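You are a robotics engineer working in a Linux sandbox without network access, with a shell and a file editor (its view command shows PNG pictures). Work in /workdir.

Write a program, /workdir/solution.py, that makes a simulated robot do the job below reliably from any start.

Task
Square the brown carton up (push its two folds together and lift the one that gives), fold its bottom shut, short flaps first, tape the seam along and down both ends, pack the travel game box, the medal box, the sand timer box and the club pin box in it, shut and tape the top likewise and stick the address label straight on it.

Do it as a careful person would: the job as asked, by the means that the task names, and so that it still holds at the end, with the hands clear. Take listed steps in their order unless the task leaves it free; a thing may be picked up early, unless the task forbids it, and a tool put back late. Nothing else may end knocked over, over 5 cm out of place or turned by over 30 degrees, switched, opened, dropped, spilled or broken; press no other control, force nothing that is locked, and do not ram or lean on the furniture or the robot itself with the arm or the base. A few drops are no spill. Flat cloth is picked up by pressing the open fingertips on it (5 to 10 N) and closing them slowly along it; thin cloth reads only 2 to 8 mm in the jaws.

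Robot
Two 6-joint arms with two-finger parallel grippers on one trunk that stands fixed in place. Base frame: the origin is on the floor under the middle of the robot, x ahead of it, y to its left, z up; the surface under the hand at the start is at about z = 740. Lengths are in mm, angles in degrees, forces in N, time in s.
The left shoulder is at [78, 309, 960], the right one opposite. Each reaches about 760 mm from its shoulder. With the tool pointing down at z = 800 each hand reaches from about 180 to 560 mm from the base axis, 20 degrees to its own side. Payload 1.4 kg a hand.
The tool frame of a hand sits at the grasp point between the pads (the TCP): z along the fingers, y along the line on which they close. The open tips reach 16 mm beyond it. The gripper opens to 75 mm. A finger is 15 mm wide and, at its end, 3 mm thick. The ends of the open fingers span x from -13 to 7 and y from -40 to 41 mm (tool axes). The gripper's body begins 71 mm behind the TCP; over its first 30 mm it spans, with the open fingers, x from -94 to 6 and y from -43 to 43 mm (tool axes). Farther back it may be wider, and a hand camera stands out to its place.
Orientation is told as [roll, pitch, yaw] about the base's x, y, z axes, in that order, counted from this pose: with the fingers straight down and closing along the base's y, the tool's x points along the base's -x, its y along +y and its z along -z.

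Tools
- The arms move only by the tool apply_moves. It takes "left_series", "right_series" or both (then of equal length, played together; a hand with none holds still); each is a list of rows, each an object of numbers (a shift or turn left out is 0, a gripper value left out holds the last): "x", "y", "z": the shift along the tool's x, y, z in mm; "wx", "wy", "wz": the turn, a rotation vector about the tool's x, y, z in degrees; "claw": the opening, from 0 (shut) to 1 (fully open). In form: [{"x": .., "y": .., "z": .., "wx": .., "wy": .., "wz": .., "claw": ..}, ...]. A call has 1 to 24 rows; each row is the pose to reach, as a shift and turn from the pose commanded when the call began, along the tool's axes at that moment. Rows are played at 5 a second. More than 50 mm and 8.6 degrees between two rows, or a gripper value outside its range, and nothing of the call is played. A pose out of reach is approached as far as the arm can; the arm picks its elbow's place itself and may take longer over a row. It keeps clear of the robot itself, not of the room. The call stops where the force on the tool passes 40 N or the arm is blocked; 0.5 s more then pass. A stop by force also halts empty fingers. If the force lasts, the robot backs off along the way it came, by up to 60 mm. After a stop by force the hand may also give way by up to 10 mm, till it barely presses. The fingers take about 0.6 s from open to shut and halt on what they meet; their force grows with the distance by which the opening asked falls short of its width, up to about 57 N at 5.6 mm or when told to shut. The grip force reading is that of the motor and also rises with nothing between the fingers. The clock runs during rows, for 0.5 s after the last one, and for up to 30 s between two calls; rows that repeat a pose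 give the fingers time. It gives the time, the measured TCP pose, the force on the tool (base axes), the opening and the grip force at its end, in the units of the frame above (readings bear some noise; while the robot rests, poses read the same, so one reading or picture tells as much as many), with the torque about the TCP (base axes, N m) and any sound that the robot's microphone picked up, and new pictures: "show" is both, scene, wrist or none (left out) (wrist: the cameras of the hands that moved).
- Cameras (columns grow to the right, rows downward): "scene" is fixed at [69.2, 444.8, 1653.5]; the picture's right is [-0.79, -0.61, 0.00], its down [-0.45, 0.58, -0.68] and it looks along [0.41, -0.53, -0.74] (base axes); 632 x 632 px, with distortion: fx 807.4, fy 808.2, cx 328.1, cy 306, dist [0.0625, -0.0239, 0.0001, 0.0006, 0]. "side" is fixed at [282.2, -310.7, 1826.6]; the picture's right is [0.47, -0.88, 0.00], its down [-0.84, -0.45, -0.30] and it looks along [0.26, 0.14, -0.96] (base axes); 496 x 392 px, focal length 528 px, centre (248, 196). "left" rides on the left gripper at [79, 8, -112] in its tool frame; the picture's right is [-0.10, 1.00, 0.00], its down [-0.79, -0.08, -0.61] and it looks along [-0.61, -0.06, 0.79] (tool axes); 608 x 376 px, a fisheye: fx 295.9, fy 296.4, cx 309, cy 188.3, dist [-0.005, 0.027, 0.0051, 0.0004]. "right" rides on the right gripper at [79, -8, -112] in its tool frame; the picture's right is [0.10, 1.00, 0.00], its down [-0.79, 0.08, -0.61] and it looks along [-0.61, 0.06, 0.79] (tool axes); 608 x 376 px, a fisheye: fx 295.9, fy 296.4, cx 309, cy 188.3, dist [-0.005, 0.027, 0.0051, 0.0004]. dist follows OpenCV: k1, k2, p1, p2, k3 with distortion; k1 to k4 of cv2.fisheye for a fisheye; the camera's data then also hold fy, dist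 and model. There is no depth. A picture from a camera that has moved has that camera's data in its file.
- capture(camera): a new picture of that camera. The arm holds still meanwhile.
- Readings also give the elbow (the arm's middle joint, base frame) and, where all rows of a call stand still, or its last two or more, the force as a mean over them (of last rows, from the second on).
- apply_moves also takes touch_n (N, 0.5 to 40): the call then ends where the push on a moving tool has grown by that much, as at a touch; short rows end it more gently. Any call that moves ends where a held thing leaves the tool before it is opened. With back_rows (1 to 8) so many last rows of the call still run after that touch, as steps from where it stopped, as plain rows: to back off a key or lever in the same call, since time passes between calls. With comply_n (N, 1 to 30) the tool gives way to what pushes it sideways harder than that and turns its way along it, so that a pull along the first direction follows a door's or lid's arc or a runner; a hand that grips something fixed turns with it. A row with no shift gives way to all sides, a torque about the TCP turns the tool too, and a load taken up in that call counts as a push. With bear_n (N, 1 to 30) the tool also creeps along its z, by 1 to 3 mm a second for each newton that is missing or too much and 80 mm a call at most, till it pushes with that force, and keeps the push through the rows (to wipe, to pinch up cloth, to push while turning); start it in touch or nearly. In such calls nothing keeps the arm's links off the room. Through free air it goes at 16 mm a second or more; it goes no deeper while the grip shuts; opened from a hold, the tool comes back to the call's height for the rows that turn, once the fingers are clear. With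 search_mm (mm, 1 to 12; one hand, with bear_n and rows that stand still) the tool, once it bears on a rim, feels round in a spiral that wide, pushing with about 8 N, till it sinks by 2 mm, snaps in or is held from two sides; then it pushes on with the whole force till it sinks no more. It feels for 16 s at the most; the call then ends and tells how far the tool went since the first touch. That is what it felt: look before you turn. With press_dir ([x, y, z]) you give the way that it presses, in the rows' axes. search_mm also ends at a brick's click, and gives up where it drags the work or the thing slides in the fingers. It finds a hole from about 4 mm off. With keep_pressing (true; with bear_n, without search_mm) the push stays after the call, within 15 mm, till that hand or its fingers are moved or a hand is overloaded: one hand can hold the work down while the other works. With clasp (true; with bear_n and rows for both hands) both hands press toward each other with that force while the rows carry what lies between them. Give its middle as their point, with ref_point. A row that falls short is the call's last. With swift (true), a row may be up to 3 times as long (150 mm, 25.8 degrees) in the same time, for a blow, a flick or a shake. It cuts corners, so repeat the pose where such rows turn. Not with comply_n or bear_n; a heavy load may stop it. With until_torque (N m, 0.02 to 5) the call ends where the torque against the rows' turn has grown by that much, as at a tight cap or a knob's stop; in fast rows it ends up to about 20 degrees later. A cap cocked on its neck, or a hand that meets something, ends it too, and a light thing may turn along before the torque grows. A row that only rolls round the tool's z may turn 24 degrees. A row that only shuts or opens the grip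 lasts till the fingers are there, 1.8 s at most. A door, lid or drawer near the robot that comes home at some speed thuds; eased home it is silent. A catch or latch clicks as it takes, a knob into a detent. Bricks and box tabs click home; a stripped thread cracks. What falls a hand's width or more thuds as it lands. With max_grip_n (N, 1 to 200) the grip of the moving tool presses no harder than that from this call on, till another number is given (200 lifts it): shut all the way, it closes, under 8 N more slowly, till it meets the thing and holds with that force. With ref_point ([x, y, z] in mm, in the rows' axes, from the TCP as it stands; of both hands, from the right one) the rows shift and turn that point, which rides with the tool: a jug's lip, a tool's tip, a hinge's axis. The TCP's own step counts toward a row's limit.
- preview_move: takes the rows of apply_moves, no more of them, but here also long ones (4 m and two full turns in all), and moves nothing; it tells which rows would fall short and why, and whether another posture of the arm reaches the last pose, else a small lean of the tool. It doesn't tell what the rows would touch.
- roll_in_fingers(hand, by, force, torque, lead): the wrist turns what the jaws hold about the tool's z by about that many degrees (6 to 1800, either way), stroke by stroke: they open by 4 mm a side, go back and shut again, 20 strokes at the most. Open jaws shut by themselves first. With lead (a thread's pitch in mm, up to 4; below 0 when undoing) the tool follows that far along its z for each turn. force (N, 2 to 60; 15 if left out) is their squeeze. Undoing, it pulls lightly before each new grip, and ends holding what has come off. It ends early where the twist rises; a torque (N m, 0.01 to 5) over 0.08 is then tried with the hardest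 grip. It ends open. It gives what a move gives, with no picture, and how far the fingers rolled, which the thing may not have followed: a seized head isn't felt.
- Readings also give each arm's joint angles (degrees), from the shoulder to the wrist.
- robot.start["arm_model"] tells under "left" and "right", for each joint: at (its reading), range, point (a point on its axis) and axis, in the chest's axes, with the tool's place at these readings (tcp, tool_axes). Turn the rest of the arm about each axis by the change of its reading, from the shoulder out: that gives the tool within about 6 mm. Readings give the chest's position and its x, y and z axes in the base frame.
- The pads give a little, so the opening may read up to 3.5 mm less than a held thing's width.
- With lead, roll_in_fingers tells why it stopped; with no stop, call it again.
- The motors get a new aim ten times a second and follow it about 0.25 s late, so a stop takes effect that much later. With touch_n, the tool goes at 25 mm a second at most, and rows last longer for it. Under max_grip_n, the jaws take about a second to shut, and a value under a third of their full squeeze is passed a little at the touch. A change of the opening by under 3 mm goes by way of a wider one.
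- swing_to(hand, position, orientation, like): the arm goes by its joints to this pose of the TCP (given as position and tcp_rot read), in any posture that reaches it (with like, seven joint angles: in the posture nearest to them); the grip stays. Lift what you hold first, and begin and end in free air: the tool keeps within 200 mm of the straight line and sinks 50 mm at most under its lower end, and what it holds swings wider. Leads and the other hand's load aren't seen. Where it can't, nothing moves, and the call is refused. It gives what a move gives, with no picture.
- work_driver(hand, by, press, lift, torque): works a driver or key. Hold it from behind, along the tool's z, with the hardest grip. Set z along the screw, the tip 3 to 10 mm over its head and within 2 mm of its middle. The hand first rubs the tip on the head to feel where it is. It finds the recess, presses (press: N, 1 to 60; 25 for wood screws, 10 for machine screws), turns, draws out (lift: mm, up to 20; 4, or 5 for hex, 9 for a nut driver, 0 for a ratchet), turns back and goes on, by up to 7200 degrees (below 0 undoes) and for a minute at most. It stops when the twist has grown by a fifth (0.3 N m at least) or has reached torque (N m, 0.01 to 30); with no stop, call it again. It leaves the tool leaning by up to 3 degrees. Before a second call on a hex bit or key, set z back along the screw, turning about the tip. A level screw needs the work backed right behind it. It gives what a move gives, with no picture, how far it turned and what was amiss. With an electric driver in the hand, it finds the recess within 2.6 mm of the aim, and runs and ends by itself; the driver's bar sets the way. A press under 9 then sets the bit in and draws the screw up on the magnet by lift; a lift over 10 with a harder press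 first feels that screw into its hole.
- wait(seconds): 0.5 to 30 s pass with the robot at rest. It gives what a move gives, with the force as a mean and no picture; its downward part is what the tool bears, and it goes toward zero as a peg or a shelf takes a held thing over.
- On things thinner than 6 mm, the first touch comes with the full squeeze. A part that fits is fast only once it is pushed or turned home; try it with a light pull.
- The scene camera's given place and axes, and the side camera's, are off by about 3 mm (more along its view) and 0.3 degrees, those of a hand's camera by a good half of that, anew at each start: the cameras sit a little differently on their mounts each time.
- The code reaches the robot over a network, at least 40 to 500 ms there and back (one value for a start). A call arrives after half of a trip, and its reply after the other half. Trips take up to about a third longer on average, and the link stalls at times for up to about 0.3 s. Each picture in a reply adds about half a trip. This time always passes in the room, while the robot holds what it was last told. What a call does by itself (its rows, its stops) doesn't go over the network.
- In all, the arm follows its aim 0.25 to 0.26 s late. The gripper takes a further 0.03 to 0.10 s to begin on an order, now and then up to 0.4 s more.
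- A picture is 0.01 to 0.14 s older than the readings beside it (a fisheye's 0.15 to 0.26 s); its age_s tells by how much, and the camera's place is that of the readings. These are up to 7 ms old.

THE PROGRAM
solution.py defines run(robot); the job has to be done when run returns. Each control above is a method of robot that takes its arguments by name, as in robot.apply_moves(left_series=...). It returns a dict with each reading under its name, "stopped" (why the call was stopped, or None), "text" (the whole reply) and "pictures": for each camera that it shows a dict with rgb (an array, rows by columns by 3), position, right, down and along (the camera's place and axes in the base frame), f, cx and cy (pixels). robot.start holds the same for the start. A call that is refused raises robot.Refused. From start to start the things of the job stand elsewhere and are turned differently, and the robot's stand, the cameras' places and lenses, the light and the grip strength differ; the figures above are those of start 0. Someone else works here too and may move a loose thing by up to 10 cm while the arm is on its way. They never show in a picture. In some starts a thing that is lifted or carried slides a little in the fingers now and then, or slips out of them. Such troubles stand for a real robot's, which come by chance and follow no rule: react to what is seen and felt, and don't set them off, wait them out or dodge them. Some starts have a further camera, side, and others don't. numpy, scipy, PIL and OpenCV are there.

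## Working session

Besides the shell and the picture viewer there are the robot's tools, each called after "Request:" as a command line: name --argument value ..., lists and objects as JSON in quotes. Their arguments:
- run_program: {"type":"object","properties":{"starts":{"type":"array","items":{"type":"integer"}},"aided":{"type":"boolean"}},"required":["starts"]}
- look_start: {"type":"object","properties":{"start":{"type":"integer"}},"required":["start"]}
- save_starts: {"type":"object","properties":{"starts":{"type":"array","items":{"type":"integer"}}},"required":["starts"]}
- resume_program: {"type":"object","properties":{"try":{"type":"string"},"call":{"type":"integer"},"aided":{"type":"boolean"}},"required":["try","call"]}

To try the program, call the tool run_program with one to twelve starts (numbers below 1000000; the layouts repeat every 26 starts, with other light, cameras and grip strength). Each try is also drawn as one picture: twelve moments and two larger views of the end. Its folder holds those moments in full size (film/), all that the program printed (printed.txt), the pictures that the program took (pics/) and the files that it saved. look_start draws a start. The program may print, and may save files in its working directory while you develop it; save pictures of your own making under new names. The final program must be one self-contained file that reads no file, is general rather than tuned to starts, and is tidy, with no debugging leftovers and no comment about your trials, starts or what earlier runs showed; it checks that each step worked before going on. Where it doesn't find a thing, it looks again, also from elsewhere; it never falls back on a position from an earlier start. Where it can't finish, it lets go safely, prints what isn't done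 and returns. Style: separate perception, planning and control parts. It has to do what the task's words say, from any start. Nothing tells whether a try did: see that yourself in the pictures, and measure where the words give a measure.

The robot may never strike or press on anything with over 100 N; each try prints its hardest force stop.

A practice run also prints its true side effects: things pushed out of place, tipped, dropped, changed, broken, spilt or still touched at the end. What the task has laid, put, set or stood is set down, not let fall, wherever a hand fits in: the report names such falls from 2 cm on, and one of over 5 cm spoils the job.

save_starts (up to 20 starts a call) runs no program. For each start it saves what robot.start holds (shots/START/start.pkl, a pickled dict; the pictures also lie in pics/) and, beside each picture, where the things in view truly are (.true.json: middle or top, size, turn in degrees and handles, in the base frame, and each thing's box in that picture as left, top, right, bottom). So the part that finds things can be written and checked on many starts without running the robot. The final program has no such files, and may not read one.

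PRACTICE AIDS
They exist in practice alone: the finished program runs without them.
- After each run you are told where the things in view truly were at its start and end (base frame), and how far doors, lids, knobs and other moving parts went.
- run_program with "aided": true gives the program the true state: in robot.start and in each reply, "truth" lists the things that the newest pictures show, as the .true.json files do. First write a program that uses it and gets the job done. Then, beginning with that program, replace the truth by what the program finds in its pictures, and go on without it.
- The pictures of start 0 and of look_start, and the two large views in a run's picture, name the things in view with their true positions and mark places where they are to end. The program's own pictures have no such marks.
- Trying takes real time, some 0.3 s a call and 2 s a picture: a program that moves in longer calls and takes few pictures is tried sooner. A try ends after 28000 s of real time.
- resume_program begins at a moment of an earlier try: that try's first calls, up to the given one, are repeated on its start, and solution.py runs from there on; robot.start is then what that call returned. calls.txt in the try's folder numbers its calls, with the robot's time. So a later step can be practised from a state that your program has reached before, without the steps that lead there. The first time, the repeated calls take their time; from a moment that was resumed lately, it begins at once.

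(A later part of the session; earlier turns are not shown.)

```bash
cd /workdir; cat p/c_perception.py | sed -n 1,420p
```

```text
# =============================================================================
# PERCEPTION: pictures
# =============================================================================
# Colours by u = log(red / green), v = log(blue / green) and the brightest channel.
COLOURS = {
    "green": lambda u, v, bright: (u < -0.22) & (v < 0.1) & (bright > 25),
    "blue": lambda u, v, bright: (v > 0.18) & (u < 0) & (bright > 25),
    "red": lambda u, v, bright: (u > 0.55) & (u > 0.35 - 0.75 * v) & (bright > 35),
    "yellow": lambda u, v, bright: (v < -0.68) & (u < 0.08 - 0.23 * v) & (bright > 50),
    "orange": lambda u, v, bright: (v < -0.66) & (u > 0.08 - 0.23 * v) & (u < 0.35 - 0.75 * v) & (bright > 60),
    "brown": lambda u, v, bright: (v < -0.17) & (v > -1.0) & (u > 0.03) & (u < 0.65) & (bright > 25),
    "white": lambda u, v, bright: (np.abs(u) < 0.16) & (np.abs(v) < 0.2) & (bright > 130),
    "black": lambda u, v, bright: (np.abs(u) < 0.3) & (np.abs(v) < 0.4) & (bright < 85),
}
ITEM_COLOURS = {"travel game box": "green", "medal box": "blue", "sand timer box": "yellow", "club pin box": "red"}
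DIRECTIONS = 8


class Calibration:
    """The errors of the cameras and the arms as far as they are known, and how firmly they are known.

    Each camera is off its mount by a shift and a turn. Each joint is off its reading by an angle that varies slowly
    with that reading.
    """

    PARTS = {"left": slice(0, 24), "right": slice(24, 48), "scene": slice(48, 54), "side": slice(54, 60)}
    MIDDLE, JOINT_SPREAD = vec(0, 0, 100, 40, 90, 0), vec(1, 1, 1, 2, 2, 3)
    HAND_SPREAD = vec(1.5, 1.5, 3, 0.17, 0.17, 0.17, *JOINT_SPREAD, *[0.55] * 12)
    FIXED_SPREAD = vec(3, 3, 5, 0.3, 0.3, 0.3)

    def __init__(self):
        self.firmness = np.diag(np.concatenate([self.HAND_SPREAD] * 2 + [self.FIXED_SPREAD] * 2) ** -2)
        self.errors = np.zeros(len(self.firmness))
        self.accepted = self.errors.copy(), self.firmness

    def of(self, camera):
        return self.errors[self.PARTS[camera]]

    def basis(self, q):
        return np.hstack([np.eye(6), np.diag(sin(q - self.MIDDLE)), np.diag(1 - cos(q - self.MIDDLE))])

    def joints(self, hand, q):
        """How far the joints of an arm are off these readings."""
        return self.basis(q) @ self.of(hand)[6:]

    def accept(self):
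        self.accepted = self.errors.copy(), self.firmness

    def revert(self):
        self.errors, self.firmness = self.accepted[0].copy(), self.accepted[1]

    def touched(self, hand, q, point, height):
        """Learn from a point of the tool that is known to be at this height."""
        posture, slope = Posture(hand, q + self.joints(hand, q)), 0 * self.errors
        slope[self.PARTS[hand]][6:] = np.radians(posture.levers(point)[:, 2]) @ self.basis(q)
        self.firmness = self.firmness + 2 * np.outer(slope, slope)
        self.errors += np.linalg.solve(self.firmness, 2 * slope * (height - apply(posture.tool, point)[2]))
        self.accept()


class View:
    """One picture, with its camera and the robot's state when it was taken."""

    def __init__(self, camera, picture, joints, shapes, calibration):
        self.camera, self.joints, self.shapes, self.calibration = camera, joints, shapes, calibration
        self.rgb = np.asarray(picture["rgb"])
        self.size = vec(self.rgb.shape[1], self.rgb.shape[0])
        self.focal, self.centre = vec(picture["f"], picture.get("fy", picture["f"])), vec(picture["cx"], picture["cy"])
        self.dist = np.asarray(picture.get("dist", np.zeros(5)), float)
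        self.fisheye = picture.get("model") == "fisheye"
        self.mount = pose(picture["position"], axes(picture["along"], x=picture["right"]))
        if camera in HANDS:
            self.mount = inv(Posture(camera, joints[camera]).tool) @ self.mount
        self.own_error = np.zeros(6)
        self.log = cv2.GaussianBlur(np.log(self.rgb.astype(np.float32) + 20), (0, 0), 1.0)
        self.masks, self.edge_maps = {}, None
        self.update()

    def posture(self, hand, offsets=0.0):
        return Posture(hand, self.joints[hand] + self.calibration.joints(hand, self.joints[hand]) + offsets)

    def camera_pose(self, offsets=0.0):
        error = self.calibration.of(self.camera)[:6] + self.own_error
        T = self.mount @ pose(error[:3], rotation(error[3:]))
        return self.posture(self.camera, offsets).tool @ T if self.camera in HANDS else T

    def reset(self, own_error=np.zeros(6)):
        self.own_error = own_error
        self.update(remask=False)

    def update(self, remask=True):
        """Follow a change of the calibration."""
        self.T = self.camera_pose()
        self.eye = self.T[:3, 3]
        if remask:
            self.blind = self.robot_mask()

    def project(self, points, T=None):
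        """The pixels of points; far outside the picture for what lies behind the camera."""
        T = self.T if T is None else T
        x, y, z = np.moveaxis((points - T[..., None, :3, 3]) @ T[..., :3, :3], -1, 0)
        k = self.dist
        if self.fisheye:
            r = np.hypot(x, y) + 1e-9
            angle = np.arctan2(r, z)
            a2 = np.minimum(angle * angle, 2.0)
            scale = angle * (1 + a2 * (k[0] + a2 * (k[1] + a2 * (k[2] + a2 * k[3])))) / r
            u, v = x * scale, y * scale
        else:
            x, y = x / np.maximum(z, 1.0), y / np.maximum(z, 1.0)
            r2 = np.minimum(x * x + y * y, 1.0)
            scale = 1 + r2 * (k[0] + r2 * (k[1] + r2 * k[4]))
            u = x * scale + 2 * k[2] * x * y + k[3] * (r2 + 2 * x * x)
            v = y * scale + 2 * k[3] * x * y + k[2] * (r2 + 2 * y * y)
        return np.stack([u, v], -1) * self.focal + self.centre - 0.5

    def pixels_per_mm(self, points):
        return self.focal[0] / norm(points - self.eye)

    def robot_mask(self):
        """Where the robot hides the room, and the picture's rim."""
        mask = np.zeros(self.rgb.shape[:2], np.uint8)
        for hand in HANDS:
            posture, (opening, held) = self.posture(hand), self.shapes[hand]
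            for finger in finger_points(opening):
                pixels = self.project(apply(posture.tool, finger[:, :3]))
                if np.all(np.abs(pixels - self.centre) < 1.2 * self.size):
                    cv2.fillConvexPoly(mask, cv2.convexHull(pixels.astype(np.int32)), 1)
            balls = np.vstack([placed(posture.tool, np.vstack([palm_balls(hand, opening), held])), posture.balls()])
            balls = balls[(balls[:, :3] - self.eye) @ self.T[:3, 2] > balls[:, 3]]
            radii = (balls[:, 3] + (2 if hand == self.camera else 10)) * self.pixels_per_mm(balls[:, :3])
            for pixel, radius in zip(self.project(balls[:, :3]), radii):
                cv2.circle(mask, (int(pixel[0]), int(pixel[1])), int(1.1 * radius), 1, -1)
        if self.fisheye:
            mask[cv2.erode(np.uint8(self.rgb.max(2) < 12), np.ones((7, 7), np.uint8)) > 0] = 1
        mask[[0, -1]] = mask[:, [0, -1]] = 1
        return cv2.dilate(mask, np.ones((11, 11), np.uint8)) > 0

    def lookup(self, pixels):
        """Rows and columns of pixels, and which of them show the room."""
        index = np.clip(pixels + 0.5, 0, self.size - 1).astype(np.int32)
        rows, columns = index[..., 1], index[..., 0]
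        return rows, columns, ~self.blind[rows, columns]

    def coloured(self, colour):
        if colour not in self.masks:
            smooth = cv2.GaussianBlur(self.rgb, (0, 0), 1.0).astype(np.float32)
            red, green, blue = np.moveaxis(np.log(smooth + 5), -1, 0)
            mask = np.uint8(COLOURS[colour](red - green, blue - green, smooth.max(2)))
            self.masks[colour] = cv2.morphologyEx(mask, cv2.MORPH_CLOSE, np.ones((7, 7), np.uint8)) > 0
        return self.masks[colour]

    def edge_distances(self):
        """For each direction, how far each pixel is from an edge that runs that way."""
        if self.edge_maps is None:
            dx, dy = (cv2.Sobel(self.log, cv2.CV_32F, a, b) * 125 for a, b in ((1, 0), (0, 1)))
            edges = cv2.Canny(dx.astype(np.int16), dy.astype(np.int16), 18, 32, L2gradient=True) > 0
            across = np.degrees(np.arctan2(2 * (dx * dy).sum(2), (dx * dx - dy * dy).sum(2))) / 2
            self.edge_maps = np.stack([
                np.uint8(np.minimum(250, cv2.distanceTransform(
                    np.uint8(~edges | (np.abs(wrap(across - 180 * k / DIRECTIONS, 180)) > 22)), cv2.DIST_L2, 3) * 4))
                for k in range(DIRECTIONS)])
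        return self.edge_maps

    def normals(self, points, directions):
        """In the picture, the unit normals of edges through these points."""
        run = unit(self.project(points + directions) - self.project(points))
        return np.stack([run[:, 1], -run[:, 0]], -1)

    def edge_score(self, pixels, normals, slack):
        """How well edges expected at these pixels (a set or a stack of sets) are borne out, within slack pixels."""
        rows, columns, seen = self.lookup(pixels)
        kind = np.round(np.arctan2(normals[:, 1], normals[:, 0]) / math.pi * DIRECTIONS).astype(int) % DIRECTIONS
        miss = self.edge_distances()[kind, rows, columns] / (4 * slack)
        return (seen * (np.maximum(0, 1 - miss * miss) - 0.25)).sum(-1)

    def colour_score(self, pixels, colour):
        rows, columns, seen = self.lookup(pixels)
        return (seen * (self.coloured(colour)[rows, columns] - 0.5)).sum(-1)

    def nearest_edges(self, pixels, normals, radius):
        """How far along its normal the best edge lies from each pixel; NaN where there is none."""
        steps = np.arange(-radius - 1.5, radius + 1.6, 0.5)
        line = pixels[:, None] + normals[:, None] * steps[:, None]
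        sideways = normals[:, None, ::-1] * [1, -1]
        profile = sum(cv2.remap(self.log, np.float32(line + aside * sideways), None, cv2.INTER_LINEAR,
                                borderMode=cv2.BORDER_REPLICATE) for aside in (-1.5, 0, 1.5)) / 3
        strength = norm(profile[:, 4:] - profile[:, :-4])
        before, here, after = strength[:, :-2], strength[:, 1:-1], strength[:, 2:]
        steps = steps[3:-3]
        peaks = (here >= before) & (here > after) & (here > 0.055) & self.lookup(line[:, 3:-3])[2]
        merit = peaks * np.minimum(here, 0.2) * np.exp(-(steps / radius) ** 2)
        best = np.arange(len(pixels)), merit.argmax(1)
        fraction = (before - after)[best] / np.minimum((before - 2 * here + after)[best], -1e-6)
        return np.where(merit[best] > 0, steps[best[1]] + 0.25 * fraction, np.nan)


# =============================================================================
# PERCEPTION: matching shapes to pictures
# =============================================================================
def box_outline(box, eye, step):
    """Points and directions, in a box's frame, along the edges that show from the eye."""
    eye, half = apply(inv(box.T), eye), box.half
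    points, directions = [np.zeros((0, 3))], [np.zeros((0, 3))]
    if box.round:
        radial = level(np.arange(0, 360, math.degrees(step / half[0])))
        for end in (-1, 1):
            shown = radial[(radial @ eye > half[0]) | (end * eye[2] > half[2])]
            if end * eye[2] > 0 or half[2] > 4:
                points.append(shown * half[0] + end * half[2] * Z)
                directions.append(np.cross(Z, shown))
        return np.vstack(points), np.vstack(directions)
    for k, sign_i, sign_j in itertools.product(range(3), (-1, 1), (-1, 1)):
        i, j, count = (k + 1) % 3, (k + 2) % 3, int(2 * half[k] / step)
        faces = int(sign_i * eye[i] > half[i]) + int(sign_j * eye[j] > half[j])
        if count > 1 and (faces == 1 or (faces == 2 and min(half[i], half[j]) > 4)):
            line = np.tile(half, (count, 1))
            line[:, k] *= (2 * np.arange(count) + 1) / count - 1
            line[:, [i, j]] *= sign_i, sign_j
            points.append(line)
            directions.append(np.tile(np.eye(3)[k], (count, 1)))
    return np.vstack(points), np.vstack(directions)


def hidden(boxes, eye, points):
    """Which points some box hides from the eye."""
    frames = np.array([box.T for box in boxes])
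    halves = np.array([box.half * ([0.8, 0.8, 1] if box.round else 1) - 0.15 for box in boxes])[:, None]
    start = (eye - frames[:, None, :3, 3]) @ frames[:, :3, :3]
    way = (points - eye) @ frames[:, :3, :3] + 1e-9
    a, b = (-halves - start) / way, (halves - start) / way
    enter, leave = np.minimum(a, b).max(2), np.maximum(a, b).min(2)
    return np.any((enter < leave) & (enter < 0.999) & (leave > 0), 0)


Outline = namedtuple("Outline", "points directions parts")


def outline(thing, view, screens=(), pitch=7.0):
    """The visible edges of a thing, sampled about every pitch pixels. Screens are boxes that may hide them."""
    boxes = thing.boxes()
    edges = [box_outline(box, view.eye, np.clip(pitch / view.pixels_per_mm(box.T[:3, 3]), 3, 2 * pitch)) for box in boxes]
    points = np.vstack([apply(box.T, p) for box, (p, _) in zip(boxes, edges)])
    directions = np.vstack([d @ box.T[:3, :3].T for box, (_, d) in zip(boxes, edges)])
    parts = np.concatenate([np.full(len(p), i) for i, (p, _) in enumerate(edges)])
    shown = ~hidden([*boxes, *screens], view.eye, points)
    for i, box in enumerate(boxes):
        if not box.round:
            shown &= (parts == i) | np.any(np.abs(apply(inv(box.T), points)) > box.half + 0.3, 1)
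    return Outline(points[shown], directions[shown], parts[shown])


def paint(thing):
    """Points on a thing, by the colour that they should have."""
    def patch(half, z=0.0, count=5):
        x, y = grid(*[np.linspace(-h, h, count) for h in half])
        return np.column_stack([x, y, z + 0 * x])

    if isinstance(thing, Item):
        spots = {ITEM_COLOURS[thing.name]: patch(thing.size[:2] / 2 - 4, thing.size[2] / 2 - 2)}
    elif isinstance(thing, Gun):
        ring = Gun.ROLL + 24 * Z + 46 * level(np.arange(0, 360, 20))
        spots = {"orange": ring, "red": np.vstack([Gun.HANDLE + patch((55, 4), 12), Gun.ROLL + patch((18, 18), 25, 3)])}
    elif isinstance(thing, Label):
        beside = [[x, y, -1] for x in range(0, 90, 15) for y in (-46, 46)] + [[70, y, -1] for y in range(-30, 31, 12)]
        spots = {"white": patch(Label.HALF[:2] - 4), "black": np.array(beside, float)}
    else:
        spots = {"brown": np.vstack([apply(box.T, patch(0.7 * box.half[:2], count=2)) for box in thing.parts()])}
    return {colour: apply(thing.T, points) for colour, points in spots.items()}


def scores(thing, views, shifts, slack, screens=()):
    """How well the views bear the thing out at each of these shifts, within slack mm."""
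    total = np.zeros(len(shifts))
    spots = paint(thing)
    for view in views:
        points, directions, _ = outline(thing, view, screens, pitch=10.0)
        total += view.edge_score(view.project(points + shifts[:, None]), view.normals(points, directions),
                                 1.5 + slack * view.pixels_per_mm(points))
        total += sum(view.colour_score(view.project(p + shifts[:, None]), colour) for colour, p in spots.items())
    return total


def sweep(thing, views, reach, step, turns, screens=()):
    """The thing where it matches best, shifted by up to reach and turned by one of the turns; and its score."""
    x, y = grid(*[np.arange(-reach, reach + 0.1, step)] * 2)
    shifts = np.column_stack([x, y, 0 * x])[np.hypot(x, y) <= reach + step / 2]
    options = [thing.nudged({"rz": turn}) for turn in turns]
    table = np.array([scores(option, views, shifts, step, screens) for option in options])
    i, j = np.unravel_index(table.argmax(), table.shape)
    return options[i].changed(T=shifted(options[i].T, shifts[j])), table[i, j]


def best_of(options, views, slack, screens=()):
    return max(options, key=lambda option: scores(option, views, np.zeros((1, 3)), slack, screens)[0])


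def edge_equations(thing, keys, view, radius, screens):
    """Misses of a thing's edges in a view, and their slopes for the thing's keys and the camera's errors."""
    points, directions, parts = outline(thing, view, screens)
    seen = view.lookup(view.project(points))[2]
    points, directions, parts = points[seen], directions[seen], parts[seen]
    if not len(points):
        return np.zeros(0), np.zeros((0, len(keys))), np.zeros((0, len(view.calibration.of(view.camera))))
    pixels, normals = view.project(points), view.normals(points, directions)
    pull = np.column_stack([((view.project(points + 0.1 * e) - pixels) * normals).sum(1) * 10 for e in np.eye(3)])
    back = np.array([inv(box.T) for box in thing.boxes()])
    by_thing = np.zeros((len(points), len(keys)))
    for column, key in enumerate(keys):
        motion = (np.array([box.T for box in thing.nudged({key: 0.1}).boxes()]) @ back)[parts]
        moved = np.einsum("nij,nj->ni", motion[:, :3, :3], points) + motion[:, :3, 3]
        by_thing[:, column] = ((moved - points) * pull).sum(1) * 10
    by_camera = [pull @ view.T[:3, :3], np.radians(np.cross(points - view.eye, pull) @ view.T[:3, :3])]
    if view.camera in HANDS:
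        anchors, lines = view.posture(view.camera).joint_lines()
        by_joint = np.radians((np.cross(points[:, None] - anchors, pull[:, None]) * lines).sum(2))
        by_camera.append(by_joint @ view.calibration.basis(view.joints[view.camera]))
    return view.nearest_edges(pixels, normals, radius), by_thing, -np.hstack(by_camera)


def refine(things, spreads, views, radii, screens=(), calibrate=False):
    """Least squares on the edges of things in all views.

    spreads tells for each thing what may change, and by about how much. With calibrate, the calibration is fitted
    along with them; it is then still to be accepted.
    """
    things, calibration = list(things), views[0].calibration
    own = ((0.8, 0.12), (0.4, 0.04)) if calibrate else ((2.0, 0.25), (0.7, 0.06))
    priors = [vec(*spread.values()) for spread in spreads] + [np.repeat(own[view.camera not in HANDS], 3) for view in views]
    ends = np.cumsum([0] + [len(prior) for prior in priors])
    block, shared = [slice(a, b) for a, b in zip(ends, ends[1:])], slice(ends[-1], None)
    firmness = block_diag(np.diag(np.concatenate(priors) ** -2), calibration.accepted[1] * (1 if calibrate else 1e8))
    origin = calibration.accepted[0] if calibrate else calibration.errors
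    state = np.concatenate([np.zeros(ends[len(things)]), *[view.own_error for view in views], calibration.errors - origin])
    for radius in radii:
        misses, slopes = [], []
        for (i, thing), (k, view) in itertools.product(enumerate(things), enumerate(views)):
            others = [box for other in things if other is not thing for box in other.boxes()]
            miss, by_thing, by_camera = edge_equations(thing, list(spreads[i]), view, radius, [*screens, *others])
            slope = np.zeros((len(miss), len(state)), np.float32)
            slope[:, block[i]], slope[:, block[k - len(views)]] = by_thing, by_camera[:, :6]
            slope[:, shared][:, Calibration.PARTS[view.camera]] = by_camera
            misses.append(miss[np.isfinite(miss)])
            slopes.append(slope[np.isfinite(miss)])
        miss, slope, step = np.concatenate(misses), np.vstack(slopes).astype(float), 0 * state
        for scale in np.maximum(1.0, radius / vec(1, 2, 3, 4)):
            weighted = slope.T * (0.15 / (1 + ((miss - slope @ step) / scale) ** 2) ** 2)
            normal = weighted @ slope + firmness
            step = np.linalg.solve(normal, weighted @ miss - firmness @ state)
        state = state + step
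        things = [thing.nudged(dict(zip(spread, step[block[i]]))) for i, (thing, spread) in enumerate(zip(things, spreads))]
        if calibrate:
            calibration.errors = origin + state[shared]
            calibration.firmness = np.linalg.inv(np.linalg.inv(normal)[shared, shared])
        for k, view in enumerate(views):
            view.own_error = state[block[k - len(views)]]
            view.update(remask=False)
    return things


def support(thing, views, screens=(), parts=None):
    """The share of a thing's visible outline (or of some of its parts') that lies on edges, and how much is visible."""
    found = visible = 0
    for view in views:
        points, directions, owners = outline(thing, view, screens)
        seen = view.lookup(view.project(points))[2] & (True if parts is None else np.isin(owners, parts))
        if seen.any():
            miss = view.nearest_edges(view.project(points[seen]), view.normals(points[seen], directions[seen]), 4)
            found += np.sum(np.abs(miss) < 1.2 + 0.8 * view.pixels_per_mm(points[seen]))
            visible += seen.sum()
    return found / max(visible, 1), visible


def align(hand, things, views):
    """A first guess at an arm's joint errors: those that put the things' outlines on the edges in its views."""
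    views = [view for view in views if view.camera == hand]
    outlines = [[np.vstack(field) for field in zip(*(outline(thing, view, pitch=12.0)[:2] for thing in things))]
                for view in views]
    random = np.random.default_rng(0)
    mean, covariance = np.zeros(6), np.diag((1.5 * Calibration.JOINT_SPREAD) ** 2)
    for slack, count in ((16, 2000), (12, 600), (9, 400), (7, 300), (5, 300), (4, 300)):
        errors = random.multivariate_normal(mean, covariance, count)
        total = sum(view.edge_score(view.project(points, view.camera_pose(errors)), view.normals(points, directions), slack)
                    for view, (points, directions) in zip(views, outlines))
        elite = errors[np.argsort(-total)[:25]]
        mean, covariance = elite.mean(0), 1.3 * np.cov(elite.T)
    views[0].calibration.of(hand)[6:12] += mean


# =============================================================================
# PERCEPTION: finding things
# =============================================================================
FINE = (7, 5, 4, 3, 3)


def map_points(height):
    x, y = np.meshgrid(MAP_X, MAP_Y, indexing="ij")
    return np.stack([x, y, np.full(x.shape, height)], -1)


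def colour_map(views, colour, height, screens=()):
    """Over the table at this height: the share of the views that show the colour; NaN where none sees."""
    hits = looks = 0
    points = map_points(height)
    for view in views:
        rows, columns, seen = view.lookup(view.project(points))
        if screens:
            seen[seen] = ~hidden([box._replace(half=box.half + 5, round=False) for box in screens], view.eye, points[seen])
        hits, looks = hits + (seen & view.coloured(colour)[rows, columns]), looks + seen
    return np.where(looks > 0, hits / np.maximum(looks, 1), np.nan)


def peaks(chart, size, count):
    """The middles of the strongest blobs of about this size in a map."""
    smooth = cv2.GaussianBlur(np.float32(np.nan_to_num(chart)), (0, 0), size / 3 / CELL)
    top = (smooth == cv2.dilate(smooth, np.ones((9, 9), np.uint8))) & (smooth > max(0.08, 0.4 * smooth.max()))
    return [(MAP_X[i], MAP_Y[j]) for i, j in np.argwhere(top)[np.argsort(-smooth[top])[:count]]]


def tint(thing, views, screens=()):
```

```bash
cd /workdir; cat p/c_perception.py | sed -n 420,640p; cat pu.py; cat t_sq.py
```

```text
def tint(thing, views, screens=()):
    """The share of the visible spots on a thing that have its colours."""
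    hits = looks = 0
    for view, (colour, points) in itertools.product(views, paint(thing).items()):
        rows, columns, seen = view.lookup(view.project(points))
        if screens:
            seen &= ~hidden(screens, view.eye, points)
        hits, looks = hits + (seen & view.coloured(colour)[rows, columns]).sum(), looks + seen.sum()
    return hits / max(looks, 1)


def evidence(thing, views, screens, least):
    """How much speaks for a thing (0 if too little does), and the share of its outline that is borne out."""
    share, visible = support(thing, views, screens)
    coloured = tint(thing, views, screens) > (0.1 if share > 0.8 else 0.33)          # a gloss can wash a colour out
    return visible * (share - 0.35) * (share > least and visible > 15 and coloured), share


def confirmed(guesses, views, reach, turns, screens=()):
    """The best match near the guesses, refined; None if the views do not bear it out."""
    matches = sorted((sweep(guess, views, reach, 4, turns, screens) for guess in guesses), key=lambda match: -match[1])
    best, most, rivals = None, 0, 1
    for match, _ in matches:
        thing, = refine([match], [match.spread()], views, FINE, screens)
        merit, share = evidence(thing, views, screens, 0.5)
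        best, most = (thing, merit) if merit > most else (best, most)
        if best and (share > 0.9 or not rivals):
            break
        rivals -= bool(best)
    return best


def find_flat_carton(views):
    """The flat carton, anywhere on the table, with its longer top wall on the right."""
    middle = Carton(460, -240, -60)
    carton, _ = sweep(middle, views, 260, 13, range(-75, 76, 6))
    return confirmed([carton], views, 16, range(-6, 7, 2))


def find_gun(views, screens=(), floors=()):
    top = TABLE + 2 * Gun.HEIGHT - 5
    hub, roll = (np.nan_to_num(colour_map(views, colour, top)) for colour in ("red", "orange"))
    chart = cv2.GaussianBlur(hub, (0, 0), 4) * cv2.GaussianBlur(roll, (0, 0), 8) * 8
    guesses = []
    for x, y in peaks(chart, 30, 2) + peaks(np.maximum(hub, roll) ** 2, 90, 1 if floors else 0):
        for down in Gun.DOWNS if floors else Gun.DOWNS[:1]:
            guesses.append(best_of([Gun.fallen(down, x, y, yaw) for yaw in range(0, 360, 4)], views, 8, screens))
    return confirmed(guesses, views, 20 if floors else 12, (-6, -3, 0, 3, 6), screens=screens)


def find_label(views, screens=()):
    height = TABLE + Label.HEIGHT
    white, black = (np.nan_to_num(colour_map(views, colour, height)) for colour in ("white", "black"))
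    wood = np.nan_to_num(colour_map(views, "brown", height))
    chart = 40 * np.prod([cv2.GaussianBlur(m, (0, 0), size) for m, size in ((white, 4), (black, 10), (wood, 22))], 0)
    guesses = [sweep(Label(on_table(x, y, height, 0)), views, 40, 8, range(-60, 61, 8), screens)[0]
               for x, y in peaks(chart, 30, 3)]
    return confirmed(guesses, views, 8, (-4, -2, 0, 2, 4), screens)


def find_item(name, views, screens=(), floors=()):
    a, b, c = Item.SIZES[name]
    guesses = []
    for size, floor in itertools.product({(a, b, c), (a, c, b), (b, c, a)} if floors else [(a, b, c)], floors or [TABLE]):
        for x, y in peaks(colour_map(views, ITEM_COLOURS[name], floor + size[2] - 10, screens), size[1], 2):
            item = Item(name, on_table(x, y, floor + size[2] / 2, 0), size)
            item, _ = sweep(item, views, 30, 6, range(0, 180, 10), screens)
            guesses += [item, item.nudged({"rz": 90})]
    return confirmed(guesses, views, 4, (-4, 0, 4), screens=screens)


def find(name, views, screens=(), floors=()):
    """The gun, the label or an item, anywhere on the table; None if it is not to be seen.

    For a thing that may have fallen, and so may lie any way up, floors gives the heights of what it may lie on.
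    """
    if name == LABEL:
        return find_label(views, screens)
    return find_gun(views, screens, floors) if name == GUN else find_item(name, views, screens, floors)


def shows_label(label, views):
    """The share of the label that is in view and white, in the view that shows the most."""
    x, y = grid(range(-16, 37, 13), (-18, 0, 18))
    rows_columns_seen = [view.lookup(view.project(apply(label.T, np.column_stack([x, y, 0 * x])))) for view in views]
    return max(np.mean(seen & view.coloured("white")[rows, columns]) for view, (rows, columns, seen) in zip(views, rows_columns_seen))


def shows_tape(carton, views):
    """Whether most of what shows of the seam has a deeper colour, on both sides, than the board farther out."""
    def depth(view, across):
        rows, columns, seen = view.lookup(view.project(lid_point(carton, along, side * across)))
        return np.where(seen, view.log[rows, columns, 0] - view.log[rows, columns, 2], np.nan)

    along, side = grid(range(-90, 91, 20), (-1, 1))
    gain = np.fmax.reduce([depth(view, 12) - depth(view, 50) for view in views])
    return np.sum(gain > 0.28) >= np.sum(gain <= 0.28)


def rescan(carton, loose, views, screens):
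    """The carton with each of its loose angles, in turn, at another of its values if the views clearly show that."""
    for key, values in loose.items():
        options = [carton] + [carton.skewed(a) if key == "skew" else carton.bent({key: a}) for a in values]
        merits = vec(*[scores(option, views, np.zeros((1, 3)), 3, screens)[0] for option in options])
        carton = options[merits.argmax()] if merits.max() > merits[0] + 5 else carton
    return carton


def candidates(guesses, views, screens, loose):
    """Groups of rough matches, each with the trust that it deserves: as expected, at another skew, and moved."""
    def near(guess):
        return sweep(guess, views, 16, 4, range(-8, 9, 4), screens)[0]

    yield 1.3, [near(guess) for guess in guesses]
    if "skew" in loose:
        matches = [sweep(guesses[0].skewed(skew), views, 132, 11, (-6, 0, 6), screens) for skew in loose["skew"]]
        yield 1.15, [near(match) for match, _ in sorted(matches, key=lambda match: -match[1])[:3]]
    yield 1.0, [near(sweep(guess, views, 135, 9, range(-42, 43, 6), screens)[0]) for guess in guesses]


def locate(guesses, views, screens=(), loose=None):
    """A thing close to one of the guesses or, if it has been moved, a hand's length from there; None if it is not.

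    loose gives the values that its angles may have, as far as they are not known.
    """
    loose, best, most = loose or {}, None, 0
    for trust, matches in candidates(guesses, views, screens, loose):
        for match in matches:
            for view in views:
                view.reset()
            thing, = refine([match], [match.spread(loose)], views, (10, 8) * bool(match.angles) + FINE, screens)
            other = rescan(thing, loose, views, screens)
            if other is not thing:
                thing, = refine([other], [other.spread(loose)], views, FINE, screens)
            merit, share = evidence(thing, views, screens, thing.LEAST_SUPPORT)
            #D log(f"   locate {trust} {thing.centre} {thing.yaw:.1f} support {share:.2f}/{merit:.0f} tint {tint(thing, views, screens):.2f}", {k if k == "skew" else k[0]: round(thing.angles[k]) for k in thing.spread(loose) if k not in RIGID})
            if trust * merit > most:
                best, most, errors = thing, trust * merit, [view.own_error for view in views]
                sure = share > thing.LEAST_SUPPORT + 0.17
        if best and sure:
            break
    if best:
        for view, error in zip(views, errors):
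            view.reset(error)
    return best


def learn_from(things, spreads, views, screens=()):
    """Fit the calibration along with things that were found, and keep it if the views then agree well."""
    calibration = views[0].calibration
    fitted = refine(things, spreads, views, (4, 4, 3, 3), screens, calibrate=True)
    if support(fitted[0], views, screens)[0] > 0.6:
        calibration.accept()
        return fitted
    calibration.revert()
    return things


def locate_held(thing, tool, views):
    """A thing between the fingers: where it is meant to be, unless it has clearly slid along them or turned."""
    def fitted(guess, spread):
        for view in views:
            view.reset()
        match, = refine([guess], [dict.fromkeys(RIGID, spread)], views, FINE)
        return match, support(match, views)[0]

    kept, share = fitted(thing, 1.5)
    #D log(f"   held as meant: {share:.2f}")
    if share > 0.8:
        return kept
    x, z = grid(*[range(-24, 25, 4)] * 2)
    shifts = np.column_stack([x, 0 * x, z]) @ tool[:3, :3].T
    turns = np.arange(-32, 33, 4)
    options = [thing.changed(T=tool @ pose(R=rotation(turn * Y)) @ inv(tool) @ thing.T) for turn in turns]
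    table = np.array([scores(option, views, shifts, 3) for option in options]) - 0.15 * np.add.outer(np.abs(turns), norm(shifts))
    table[np.outer(np.abs(turns), norm(shifts)) > 50] = -np.inf        # both at once are hard to tell from neither
    if isinstance(thing, Gun) and share > 0.55:                        # its roll's depth under the camera hardly shows
        table[turns != 0] = table[:, z != 0] = -np.inf
    i, j = np.unravel_index(table.argmax(), table.shape)
    slid, better = fitted(options[i].changed(T=shifted(options[i].T, shifts[j])), 2.0)
    #D log(f"   held: turn {turns[i]} shift {x[j]},{z[j]} support {better:.2f}")
    return slid if better > max(0.68, share + 0.15) else kept if share > 0.6 else thing


def find_table(views, screens):
    """The table's front edge, where its top is bare, and what stands at its back."""
    share = colour_map(views, "brown", TABLE, screens)
    bare = cv2.morphologyEx(np.uint8(~(share < 0.6)), cv2.MORPH_OPEN, np.ones((3, 3), np.uint8)) > 0
    ahead = (MAP_Y > -550) & (MAP_Y < 250)
    edge = MAP_X[np.argmax((share[:, ahead] > 0.5).sum(1) > 1.5 * (share[:, ahead] < 0.5).sum(1) + 10)]
    over_table = bare[(MAP_X > edge + 20) & (MAP_X < edge + 200)].mean(0) > 0.7
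    covered = cv2.blur(np.float32((share < 0.7) & over_table), (5, 5)) > 0.5
    standing = cv2.morphologyEx(np.uint8(covered), cv2.MORPH_OPEN, np.ones((7, 15), np.uint8)) * (MAP_X > edge + 200)[:, None]
    walls = []
    for first in range(0, len(MAP_Y), 10):
        rows = standing[:, first:first + 10].any(1)
        if rows.any():
            walls.append(Box(pose([MAP_X[rows.argmax()] + 150, MAP_Y[first] + 22.5, TABLE]), vec(155, 30, 260)))
    return Table(edge, bare, walls)


def calibrate(views):
    """Fit the arms' and cameras' errors to views of the flat carton from many sides; give the carton."""
    views[0].calibration.revert()
    fixed = [view for view in views if view.camera not in HANDS]
    carton = find_flat_carton(fixed) or find_flat_carton(views)
    if carton is None:
        return None
    for hand in HANDS:
        align(hand, [carton], views)
    for radii in ((12, 9, 7), (7, 5, 4, 3)):
        for view in views:
            view.update()
        carton, = refine([carton], [carton.spread()], views, radii, calibrate=True)
    agreed = all(support(carton, [view for view in views if view.camera == hand])[0] > 0.6 for hand in HANDS)
    return carton if agreed else None


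import sys,os,json,glob,pickle,time
def log(*a): print(*a)
for _f in sorted(glob.glob('/workdir/p/[a-y]_*.py')): exec(compile(open(_f).read().replace('#D ','' if os.environ.get('D') and _f[11] in os.environ['D'] else '#'),_f,'exec'))
np.set_printoptions(precision=1,suppress=True,linewidth=180)
def show(ims,cols=2,scale=1):
    ims=[cv2.resize(i,None,fx=scale,fy=scale,interpolation=cv2.INTER_AREA if scale<1 else cv2.INTER_CUBIC) for i in ims]
    rows=[ims[i:i+cols] for i in range(0,len(ims),cols)]
    rows=[np.hstack([np.pad(i,((0,max(j.shape[0] for j in r)-i.shape[0]),(0,0),(0,0))) for i in r]) for r in rows]
    W=max(r.shape[1] for r in rows)
    cv2.imwrite('/workdir/view/a.jpg',np.vstack([np.pad(r,((0,0),(0,W-r.shape[1]),(0,0))) for r in rows]),[cv2.IMWRITE_JPEG_QUALITY,90])
def overlay(v,things,zoom=1,mask=True,tag=''):
    im=cv2.resize(v.rgb[:,:,::-1].copy(),None,fx=zoom,fy=zoom,interpolation=cv2.INTER_CUBIC)
    if mask:
        cs,_=cv2.findContours(np.uint8(v.blind),cv2.RETR_LIST,cv2.CHAIN_APPROX_SIMPLE); cv2.drawContours(im,[(c*zoom).astype(np.int32) for c in cs],-1,(255,255,0),1)
    for t in things:
        if t is None: continue
        for u in (v.project(outline(t,v).points)+.5)*zoom-.5:
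            if np.abs(u).max()<3000: cv2.circle(im,(int(u[0]*8),int(u[1]*8)),7,(255,0,255),-1,cv2.LINE_AA,3)
    cv2.putText(im,str(tag),(4,16),0,.55,(0,0,255),2)
    return im
def start_views(s,cams=('scene','side','left','right')):
    S=pickle.load(open(f'/workdir/shots/{s}/start.pkl','rb')); cal=Calibration()
    J={h:np.delete(S[h+'_joint angles'],2) for h in HANDS}
    return [View(c,S['pictures'][c],J,{h:(75,np.zeros((0,4))) for h in HANDS},cal) for c in cams]
def start_truth(s):
    T={}
    for c in ('scene','side','left','right'): T.update({t['name']:t for t in json.load(open(f'/workdir/shots/{s%26}/pics/000_{c}.true.json'))['things']})
    return T
def true_place(T,n):
    if n not in T: return None
    t=T[n]; c=vec(*t['centre']); yaw=t['yaw']
    if n=='brown carton': c=c+75*level(yaw)
    if n=='address label': yaw+=90
    return c,yaw
def err(thing,T,n):
    if thing is None: return 'NONE'.ljust(12)
    p=true_place(T,n)
    if p is None: return '?'.ljust(12)
    d=thing.centre-p[0]; return f"{d[0]:3.0f},{d[1]:3.0f},{wrap(thing.yaw-p[1],180 if 'box' in n else 360):3.0f} "
def run_views(d,cal=None,fresh=False):
    d=glob.glob(f'/workdir/runs/{d}*')[0]; out=[]; f=open(d+'/views.pkl','rb'); metas=[]
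    while True:
        try: metas.append(pickle.load(f))
        except EOFError: break
    files=sorted(p for p in glob.glob(d+'/pics/*.png') if not os.path.basename(p).startswith('000'))
    files.sort(key=lambda p:int(os.path.basename(p).split('_')[0]))
    for m,p in zip(metas,files[-len(metas):] if len(files)>=len(metas) else files):
        assert p.endswith(m['camera']+'.png'),(p,m['camera']); m['file']=p
    return metas
def load_view(m,cal=None):
    if cal is None: cal=Calibration(); cal.errors,cal.firmness=m["errors"][0].copy(),m["errors"][1].astype(float); cal.accept()
    d=json.load(open(m['file'][:-4]+'.json')); d['rgb']=cv2.imread(m['file'])[:,:,::-1].copy()
    return View(m['camera'],d,m['joints'],m['shapes'],cal)
def cached44(s):
    o=pickle.load(open('/workdir/cache44.pkl','rb'))[s]; M=run_views(f'044_start{s}'); cal=Calibration(); cal.errors=o['err']; V=[load_view(m,cal) for m in M]
    for v,e in zip(V,o['own']): v.own_error=e; v.update()
    return V,Carton(0,0,0).changed(T=o['c']),Gun(o['g']),Label(o['l'])
def exec_dev():
    for _f in sorted(glob.glob('/workdir/p/[a-y]_*.py')): exec(compile(open(_f).read().replace('#D ',''),_f,'exec'),globals())

def meta(run,n): return [m for m in run_views(run) if m['n']==n][0]
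def pic(run,n): return cv2.imread(meta(run,n)['file'])
def views_at(run,n):
    M=run_views(run); first=[m for m in M if m['n']==n][0]['first']; M=[m for m in M if m['first']==first]
    v=load_view(M[0]); return [v]+[load_view(m,v.calibration) for m in M[1:]]
def state(run,n):
    src=open('/workdir/p/z_dev.py').read(); exec(src[src.index('def _unpack'):src.index('def run(')],globals())
    return _unpack(pickle.load(open(glob.glob(f'/workdir/runs/{run}*')[0]+'/steps.pkl','rb'))[n])[1]
from pu import *
exec_dev()
S=state('057_start99',26); th=S['things']; table=S['table']; carton=th[CARTON]
print(table.edge, {k:(t.centre,round(t.yaw)) for k,t in th.items()})
fixed=[TRUNK,TABLE_TOP]+table.walls+[b for k,t in th.items() if k in (GUN,LABEL) for b in t.obstacles()]
place=work_place(carton,th[LABEL],table,fixed); spot=turning_place(place,table,fixed)
print(place.centre,place.yaw,spot.centre,spot.yaw)
boxes=fixed
dx, dy, yaw = grid(range(-140, 61, 20), range(-120, 161, 20), (carton.yaw, -100, -94, -88, -82))
effort = np.hypot(dx, dy) + 2 * np.abs(wrap(yaw - carton.yaw))
from collections import Counter
C=Counter()
for i in np.argsort(effort):
    flat = carton.at(carton.centre[0] + dx[i], carton.centre[1] + dy[i], yaw[i])
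    if not -104 < flat.yaw < -72 or Squaring.folds(flat, 2)[:, 0].min() < table.edge + 70: C['edge']+=1; continue
    if room_between(squaring_zones(flat, spot)[:-1] + track(flat, flat)[:int(effort[i] > 0)], boxes) < 4: C['room']+=1; continue
    r=[]
    for f in (lambda: Clasping(flat.skewed(90), spot, boxes).cost, lambda: Squaring(flat, boxes).cost, lambda: Clasping(flat.skewed(90).nudged({"x": 8, "rz": 4}), spot, boxes).cost, lambda: next_stop(carton,flat,boxes).centre[0]):
        try: r.append(round(f()))
        except Trouble as e: r.append(str(e)[4:9])
    C['n']+=1
    if C['n']<40: print(flat.centre[:2].round(),round(flat.yaw),r)
    else: break
print(C)
```

```bash
cd /workdir; cat p/e_strokes.py | sed -n 1,260p
```

```text
# =============================================================================
# PLANNING: choosing how to hold the hand
# =============================================================================
DIRECTIONS_DOWN = vec(*[(tilt, azimuth) for tilt in range(0, 91, 10)
                        for azimuth in np.linspace(0, 360, max(1, round(36 * sin(tilt))), endpoint=False)]).T
ORIENTATIONS = (axes(mix(-Z, level(DIRECTIONS_DOWN[1]), DIRECTIONS_DOWN[0]), y=level(DIRECTIONS_DOWN[1] + 90))[:, None]
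                @ np.array([rotation(roll * Z) for roll in range(0, 360, 15)])).reshape(-1, 3, 3)
ROOM_WANTED, ROOM_NEEDED, MARGIN_WANTED, MARGIN_NEEDED = 14.0, 5.0, 16.0, 4.0
PARKED = vec(-15, -30, 115, 70, 90, 0)                          # joint angles that keep an arm out of the other's way
EYE, SIGHT = vec(79, 0, -112), unit(vec(-0.49, 0, 0.87))        # a hand's camera, and its clearest line of sight


def turned(axis, degrees):
    """Rotations about an axis."""
    return Rotation.from_rotvec(np.multiply.outer(degrees, axis), degrees=True).as_matrix()


def slant(R, direction):
    """The angle between the fingers and a direction."""
    return np.degrees(np.arccos(np.clip(R[..., 2] @ direction, -1, 1)))


def reach(p, R, point=TIP, force=0 * Z):
    """The aim that brings a point of the tool to p."""
    return Aim(pose(p - (R * point[..., None, :]).sum(-1), R), np.asarray(force, float), point)


def touch(p, R, way, force=0.0):
    """The aim at which the fingertips touch a surface at p, and press it this way."""
    return reach(p, R, TIP + np.clip(6 * way @ R, -1, 1) * vec(5.5, 3, 0), force * way)


def working_shape(hand, opening):
    """The hand's shape for a stroke: toward their tips, the fingers may come ever nearer to things."""
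    fingers = np.vstack(finger_points(opening))
    fingers[:, 3] = -np.maximum(0, ROOM_WANTED - 0.2 * (TIP[2] - fingers[:, 2]))
    return np.vstack([fingers, palm_balls(hand, opening)])


Choice = namedtuple("Choice", "index cost arm")


def choose(hand, stages, cost, opening=0.0, other_arm=(), needed=ROOM_NEEDED):
    """The cheapest of many ways to do a stroke, allowing for joint limits and for room.

    Each stage is an aim, which holds one pose for each way, and the boxes that are about then. The result also has
    the arm's balls at each stage, and other_arm is the same of the other arm.
    """
    q = joint_angles(hand, np.stack([aim.T for aim, _ in stages], 1))
    margin = joint_margin(q).min(1)
    cost = np.where(margin > MARGIN_NEEDED, cost + 1.5 * np.maximum(0, MARGIN_WANTED - margin), np.inf)
    order, shape = np.argsort(cost)[:np.isfinite(cost).sum()], working_shape(hand, opening)
    best, least = None, np.inf
    for first in range(0, len(order), 60):
        ways = order[first:first + 60]
        room = np.full(len(ways), ROOM_WANTED)
        for k, (_, boxes) in enumerate(stages):
            open_ = (room > needed) & (cost[ways] + 3 * (ROOM_WANTED - room) < least)
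            ways, room = ways[open_], room[open_]
            if len(ways):
                room = np.minimum(room, room_of(hand, q[ways, k], shape, boxes, other_arm[k % len(other_arm)] if len(other_arm) else ()))
        for way, total in zip(ways, np.where(room > needed, cost[ways] + 3 * (ROOM_WANTED - room), np.inf)):
            best, least = (way, total) if total < least else (best, least)
    if best is None:
        raise Trouble(f"the {hand} hand has no room or no reach")
    #D LAST.append((hand, int(least), int(margin[best]), int(min(room_of(hand, q[best, k][None], shape, b, other_arm[k % len(other_arm)] if len(other_arm) else ())[0] for k, (_, b) in enumerate(stages)))))
    return Choice(best, least, whole_arm(hand, q[best], hand_balls(hand, opening)))


def cheapest(options, plan, enough=None):
    """The option whose plan costs least, and that plan. The search may end once there are enough plans."""
    plans, trouble = [], Trouble("there is no way to do it")
    for option in options:
        try:
            plans.append((option, plan(option)))
        except Trouble as failure:
            trouble = failure
        if len(plans) == enough:
            break
    if not plans:
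        raise trouble
    return min(plans, key=lambda pair: pair[1].cost)


#D LAST = []
def viewpoint(hand, target, way, span, near, boxes, other_arm):
    """An aim from which a hand's camera sees the target from about this far and this way, near some joint angles."""
    R = ORIENTATIONS[ORIENTATIONS @ SIGHT @ way > cos(50)]
    R, spans = np.concatenate([R] * 3), np.repeat(span * vec(0.85, 1, 1.2), len(R))
    aim = Aim(pose(target - spans[:, None] * (R @ SIGHT) - R @ EYE, R))
    cost = (60 * (1 - R @ SIGHT @ way) + np.abs(spans / span - 1) * 30
            + np.nan_to_num(norm((joint_angles(hand, aim.T) - near) * JOINT_WEIGHT)) / 25)
    wide = [box._replace(half=box.half + 30) for box in boxes if box is not TRUNK] + [TRUNK]
    return Aim(aim.T[choose(hand, [(aim, wide)], cost, FULL_OPENING, [other_arm], needed=12).index])


# =============================================================================
# PLANNING: strokes on the carton
# =============================================================================
TABLE_FRICTION = 0.27
PAD_SLANT = 31.0                                                # at a greater slant, a fingertip touches with its slippery side


def apart(one, other):
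    """How far a thing's rim is from where it is at another place."""
    return norm((one.centre - other.centre)[:2]) + 2.5 * abs(wrap(one.yaw - other.yaw))


def between(start, goal, share):
    """The carton part of the way from one place on the table to another."""
    x, y, _ = (1 - share) * start.centre + share * goal.centre
    return start.at(x, y, start.yaw + share * wrap(goal.yaw - start.yaw))


class Slide:
    """Two fingertips press on the carton's top and draw it over the table."""

    def __init__(self, carton, goal, boxes):
        if carton.flat:
            left = 90 - wrap(goal.yaw - carton.yaw) / 2 - carton.yaw
            spots, self.force, self.above = [85 * level(left), 105 * level(left + 25), 110 * level(left + 45)], 3.5, 40.0
        elif carton.lying:
            spots, self.force, self.above = [-85 * X], 3.0, 35.0
        else:
            springy = min(carton.angles[wall, UPPER] for wall in LONG) < 85
            spots, self.force, self.above = [vec(-80, 22, 0)], 7.0 if springy else 3.0, 65.0 if springy else 35.0
        places = [between(carton, goal, share) for share in (0, 0.5, 1)]
        R = ORIENTATIONS[slant(ORIENTATIONS, -Z) < 41]

        def plan(spot):
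            self.spots = {hand: SIDE[hand] * spot + (carton.top - carton.centre[2]) * Z for hand in HANDS}
            chosen, total, arm = {}, 0.0, ()
            for hand in HANDS:
                stages = [(self.aim(hand, place, R=R).off(up * Z), boxes) for place in places for up in (0, self.above)]
                cost = 25 * (slant(R, -Z) > PAD_SLANT) + np.abs(slant(R, -Z) - 20) / 3 + 15 * SIDE[hand] * R[:, 1, 2]
                index, cost, arm = choose(hand, stages, cost, other_arm=arm)
                chosen[hand], total = R[index], total + cost
            return Choice((self.spots, chosen), total + 8 * (spot is not spots[0]), arm)

        self.spots, self.R = cheapest(spots, plan)[1].index

    def aim(self, hand, carton, before=None, R=None):
        aim = touch(apply(carton.T, self.spots[hand]), self.R[hand] if R is None else R, -Z, self.force)
        if before is None:
            return aim
        way = unit(apply(carton.T, self.spots[hand]) - apply(before.T, self.spots[hand]))
        return aim.pressing(aim.force + TABLE_FRICTION * (self.force + 0.5) * way)


class Dragging:
    """One hand pinches an upright flap from above and draws the standing carton over the table."""

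    OPENING, BITE, ABOVE = 44.0, 24.0, 46.0

    def __init__(self, carton, goal, walls, boxes, hands=HANDS, other_arm=()):
        options = grid(range(-50, 51, 10), (-1, 1), (-30, 0, 30))
        places = [between(carton, goal, share) for share in (0, 0.5, 1)]

        def plan(option):
            hand, self.wall = option
            stages = [(self.aim(place, up, options), boxes + [box for name, box in zip(place.panels(), place.boxes()) if name != (self.wall, UPPER)])
                      for place in places for up in (0, self.ABOVE)]
            cost = np.abs(options[0]) / 6 + np.abs(options[2]) / 10 + 10 * (self.wall in SHORT)
            return choose(hand, stages, cost, self.OPENING, other_arm)

        (self.hand, self.wall), choice = cheapest(itertools.product(hands, walls), plan)
        self.style, self.arm = [option[choice.index] for option in options], choice.arm

    def aim(self, carton, up=0.0, style=None):
        lean, flip, aside = style or self.style
        p, out, inward = carton.flap_point(self.wall, carton.angles[self.wall, UPPER], FLAP - self.BITE)
        R = turned(inward, lean) @ axes(-out, y=np.multiply.outer(flip, inward))
        return reach(p + BOARD / 2 * inward + up * Z + np.multiply.outer(aside, np.cross(out, inward)), R)


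class Squaring:
    """The left fingers stop the fold that lies on the table; the right ones push the other fold and lift it.

    The flat carton gives only to a push right on the folds' lines, so the push begins with the fingertips' corners.
    """

    OPEN, BACKED, OVER = 40, 100, 140
    FORCES = vec(2, 7, 20, 30, 40, 50, 60, 72, 86), vec(12, 16, 16, 13, 11, 9, 7.5, 6, 5)

    def __init__(self, carton, boxes):
        lean, flip = grid(range(-20, 51, 5), (-1, 1))
        self.style, self.cost, arm = {}, 0.0, ()
        for hand in ("right", "left"):
            skews = (2, 45, 90, self.BACKED) + ((self.OVER,) if hand == "right" else ())
            stages = [(self.aim(hand, carton, skew, style=(lean, flip)), boxes + carton.skewed(skew).boxes()) for skew in skews]
            stages.append((stages[0][0].off(40 * Z - 16 * SIDE[hand] * carton.T[:3, 0]), boxes))
            choice = choose(hand, stages, np.abs(lean) / 2, other_arm=arm)
            self.style[hand], arm = (lean[choice.index], flip[choice.index]), choice.arm
            self.cost += choice.cost

    @staticmethod
    def folds(carton, skew):
        """The inner corners of the left fold and of the right one."""
        corner = vec(LENGTH / 2 + WIDTH / 2 * cos(skew), 0, WIDTH / 2 * sin(skew))
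        return apply(carton.skewed(skew).T, [-corner, corner])

    def aim(self, hand, carton, skew, share=1.0, style=None):
        """The aim at this skew, with a share of the force that it takes."""
        lean, flip = style or self.style[hand]
        along, (low, high) = carton.T[:3, 0], self.folds(carton, skew)
        way = unit(low - high)
        force = share * np.interp(skew, *self.FORCES) * way
        tilt = np.interp(skew, (40, 80), (33, 48)) if hand == "left" else np.interp(skew, (12, 40, 90), (25, 0, -25))
        R = turned(along, lean) @ axes(mix(-Z, SIDE[hand] * along, tilt), y=np.multiply.outer(flip, along))
        if hand == "left":
            foot = touch(low - 4 * along - BOARD * Z, R, -Z)
            return foot.pressing(-force * [1, 1, 0] * (skew <= 90) - 3 * Z)
        onto_cheek = np.interp(skew, (20, 45), (0, 1))
        point = TIP - 1.5 * X - 7 * onto_cheek * Z - (3 + 2 * onto_cheek) * np.multiply.outer(flip, Y)
        if skew > 90:
            return reach(high + along + 3 * Z, R, point, share * (-0.7 * along - np.interp(skew, (100, 115), (4.5, 3)) * Z))
        return reach(high - (BOARD * onto_cheek - 3) * way, R, point, force + share * np.interp(skew, (2, 7, 20, 30), (0, 0.5, 0.5, -1)) * Z)


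def rolling(carton, goal):
    """The carton on its way to a goal: lifted, moved while it rolls with its near side going up, and set down."""
    places, lift = [], 20.0
    for share in np.linspace(0, 1, 13):
        T = between(carton, goal, share).T @ pose(R=rotation(-90 * share * X))
        lowest = min(box.T[2, 3] - np.abs(box.T[2, :3]) @ box.half for box in carton.changed(T=T).boxes())
        places.append(carton.changed(T=shifted(T, (TABLE + lift - lowest) * Z)))
    return [carton, *places, carton.changed(T=shifted(places[-1].T, -lift * Z))]


class Clasping:
    """The hands clasp the carton by its short walls: two left fingertips steer it, the shut right ones are a pivot.

    Unless tape keeps the carton square, the left fingertips lie along the wall's width, which does.
    """

    FORCE = 6.0

    def __init__(self, carton, goal, boxes, taped=False):
        path = rolling(carton, goal)
        places = [path[0], *path[1:-1:4], path[-1]]
        self.opening = {"left": 62.0 if taped else 72.0, "right": 0.0}
        self.R, self.cost, arm = {}, 0.0, ()
        for hand in ("right", "left"):
            if hand == "left":
                spin, tilt = grid(range(0, 360, 15), range(-30, 31, 10))
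                line, astray = mix(Y, Z, spin), np.abs(wrap(spin - 90 * carton.lying, 180))
                R = axes(mix(X, np.cross(X, line), tilt), y=line)
                cost = np.abs(tilt) / 6 + (astray / 8 if taped else np.where(astray < 50, astray / 4, np.inf))
            else:
                R = rotation(90 * Y) @ ORIENTATIONS[slant(ORIENTATIONS, -Z) < PAD_SLANT]
                cost = slant(R, -X) / 4
            stages = [(self.aim(hand, place, R=R), boxes + place.boxes()) for place in places]
            stages += [(self.aim(hand, place, back=30, R=R), boxes) for place in (path[0], path[-1])]
            choice = choose(hand, stages, cost, self.opening[hand], arm)
            self.R[hand], arm = R[choice.index], choice.arm
            self.cost += choice.cost

    def aim(self, hand, carton, share=0.0, back=0.0, lifted=False, R=None):
        frame = carton.T[:3, :3] if hand == "left" else rotation(carton.yaw * Z)
        way = SIDE[hand] * carton.T[:3, 0]
```

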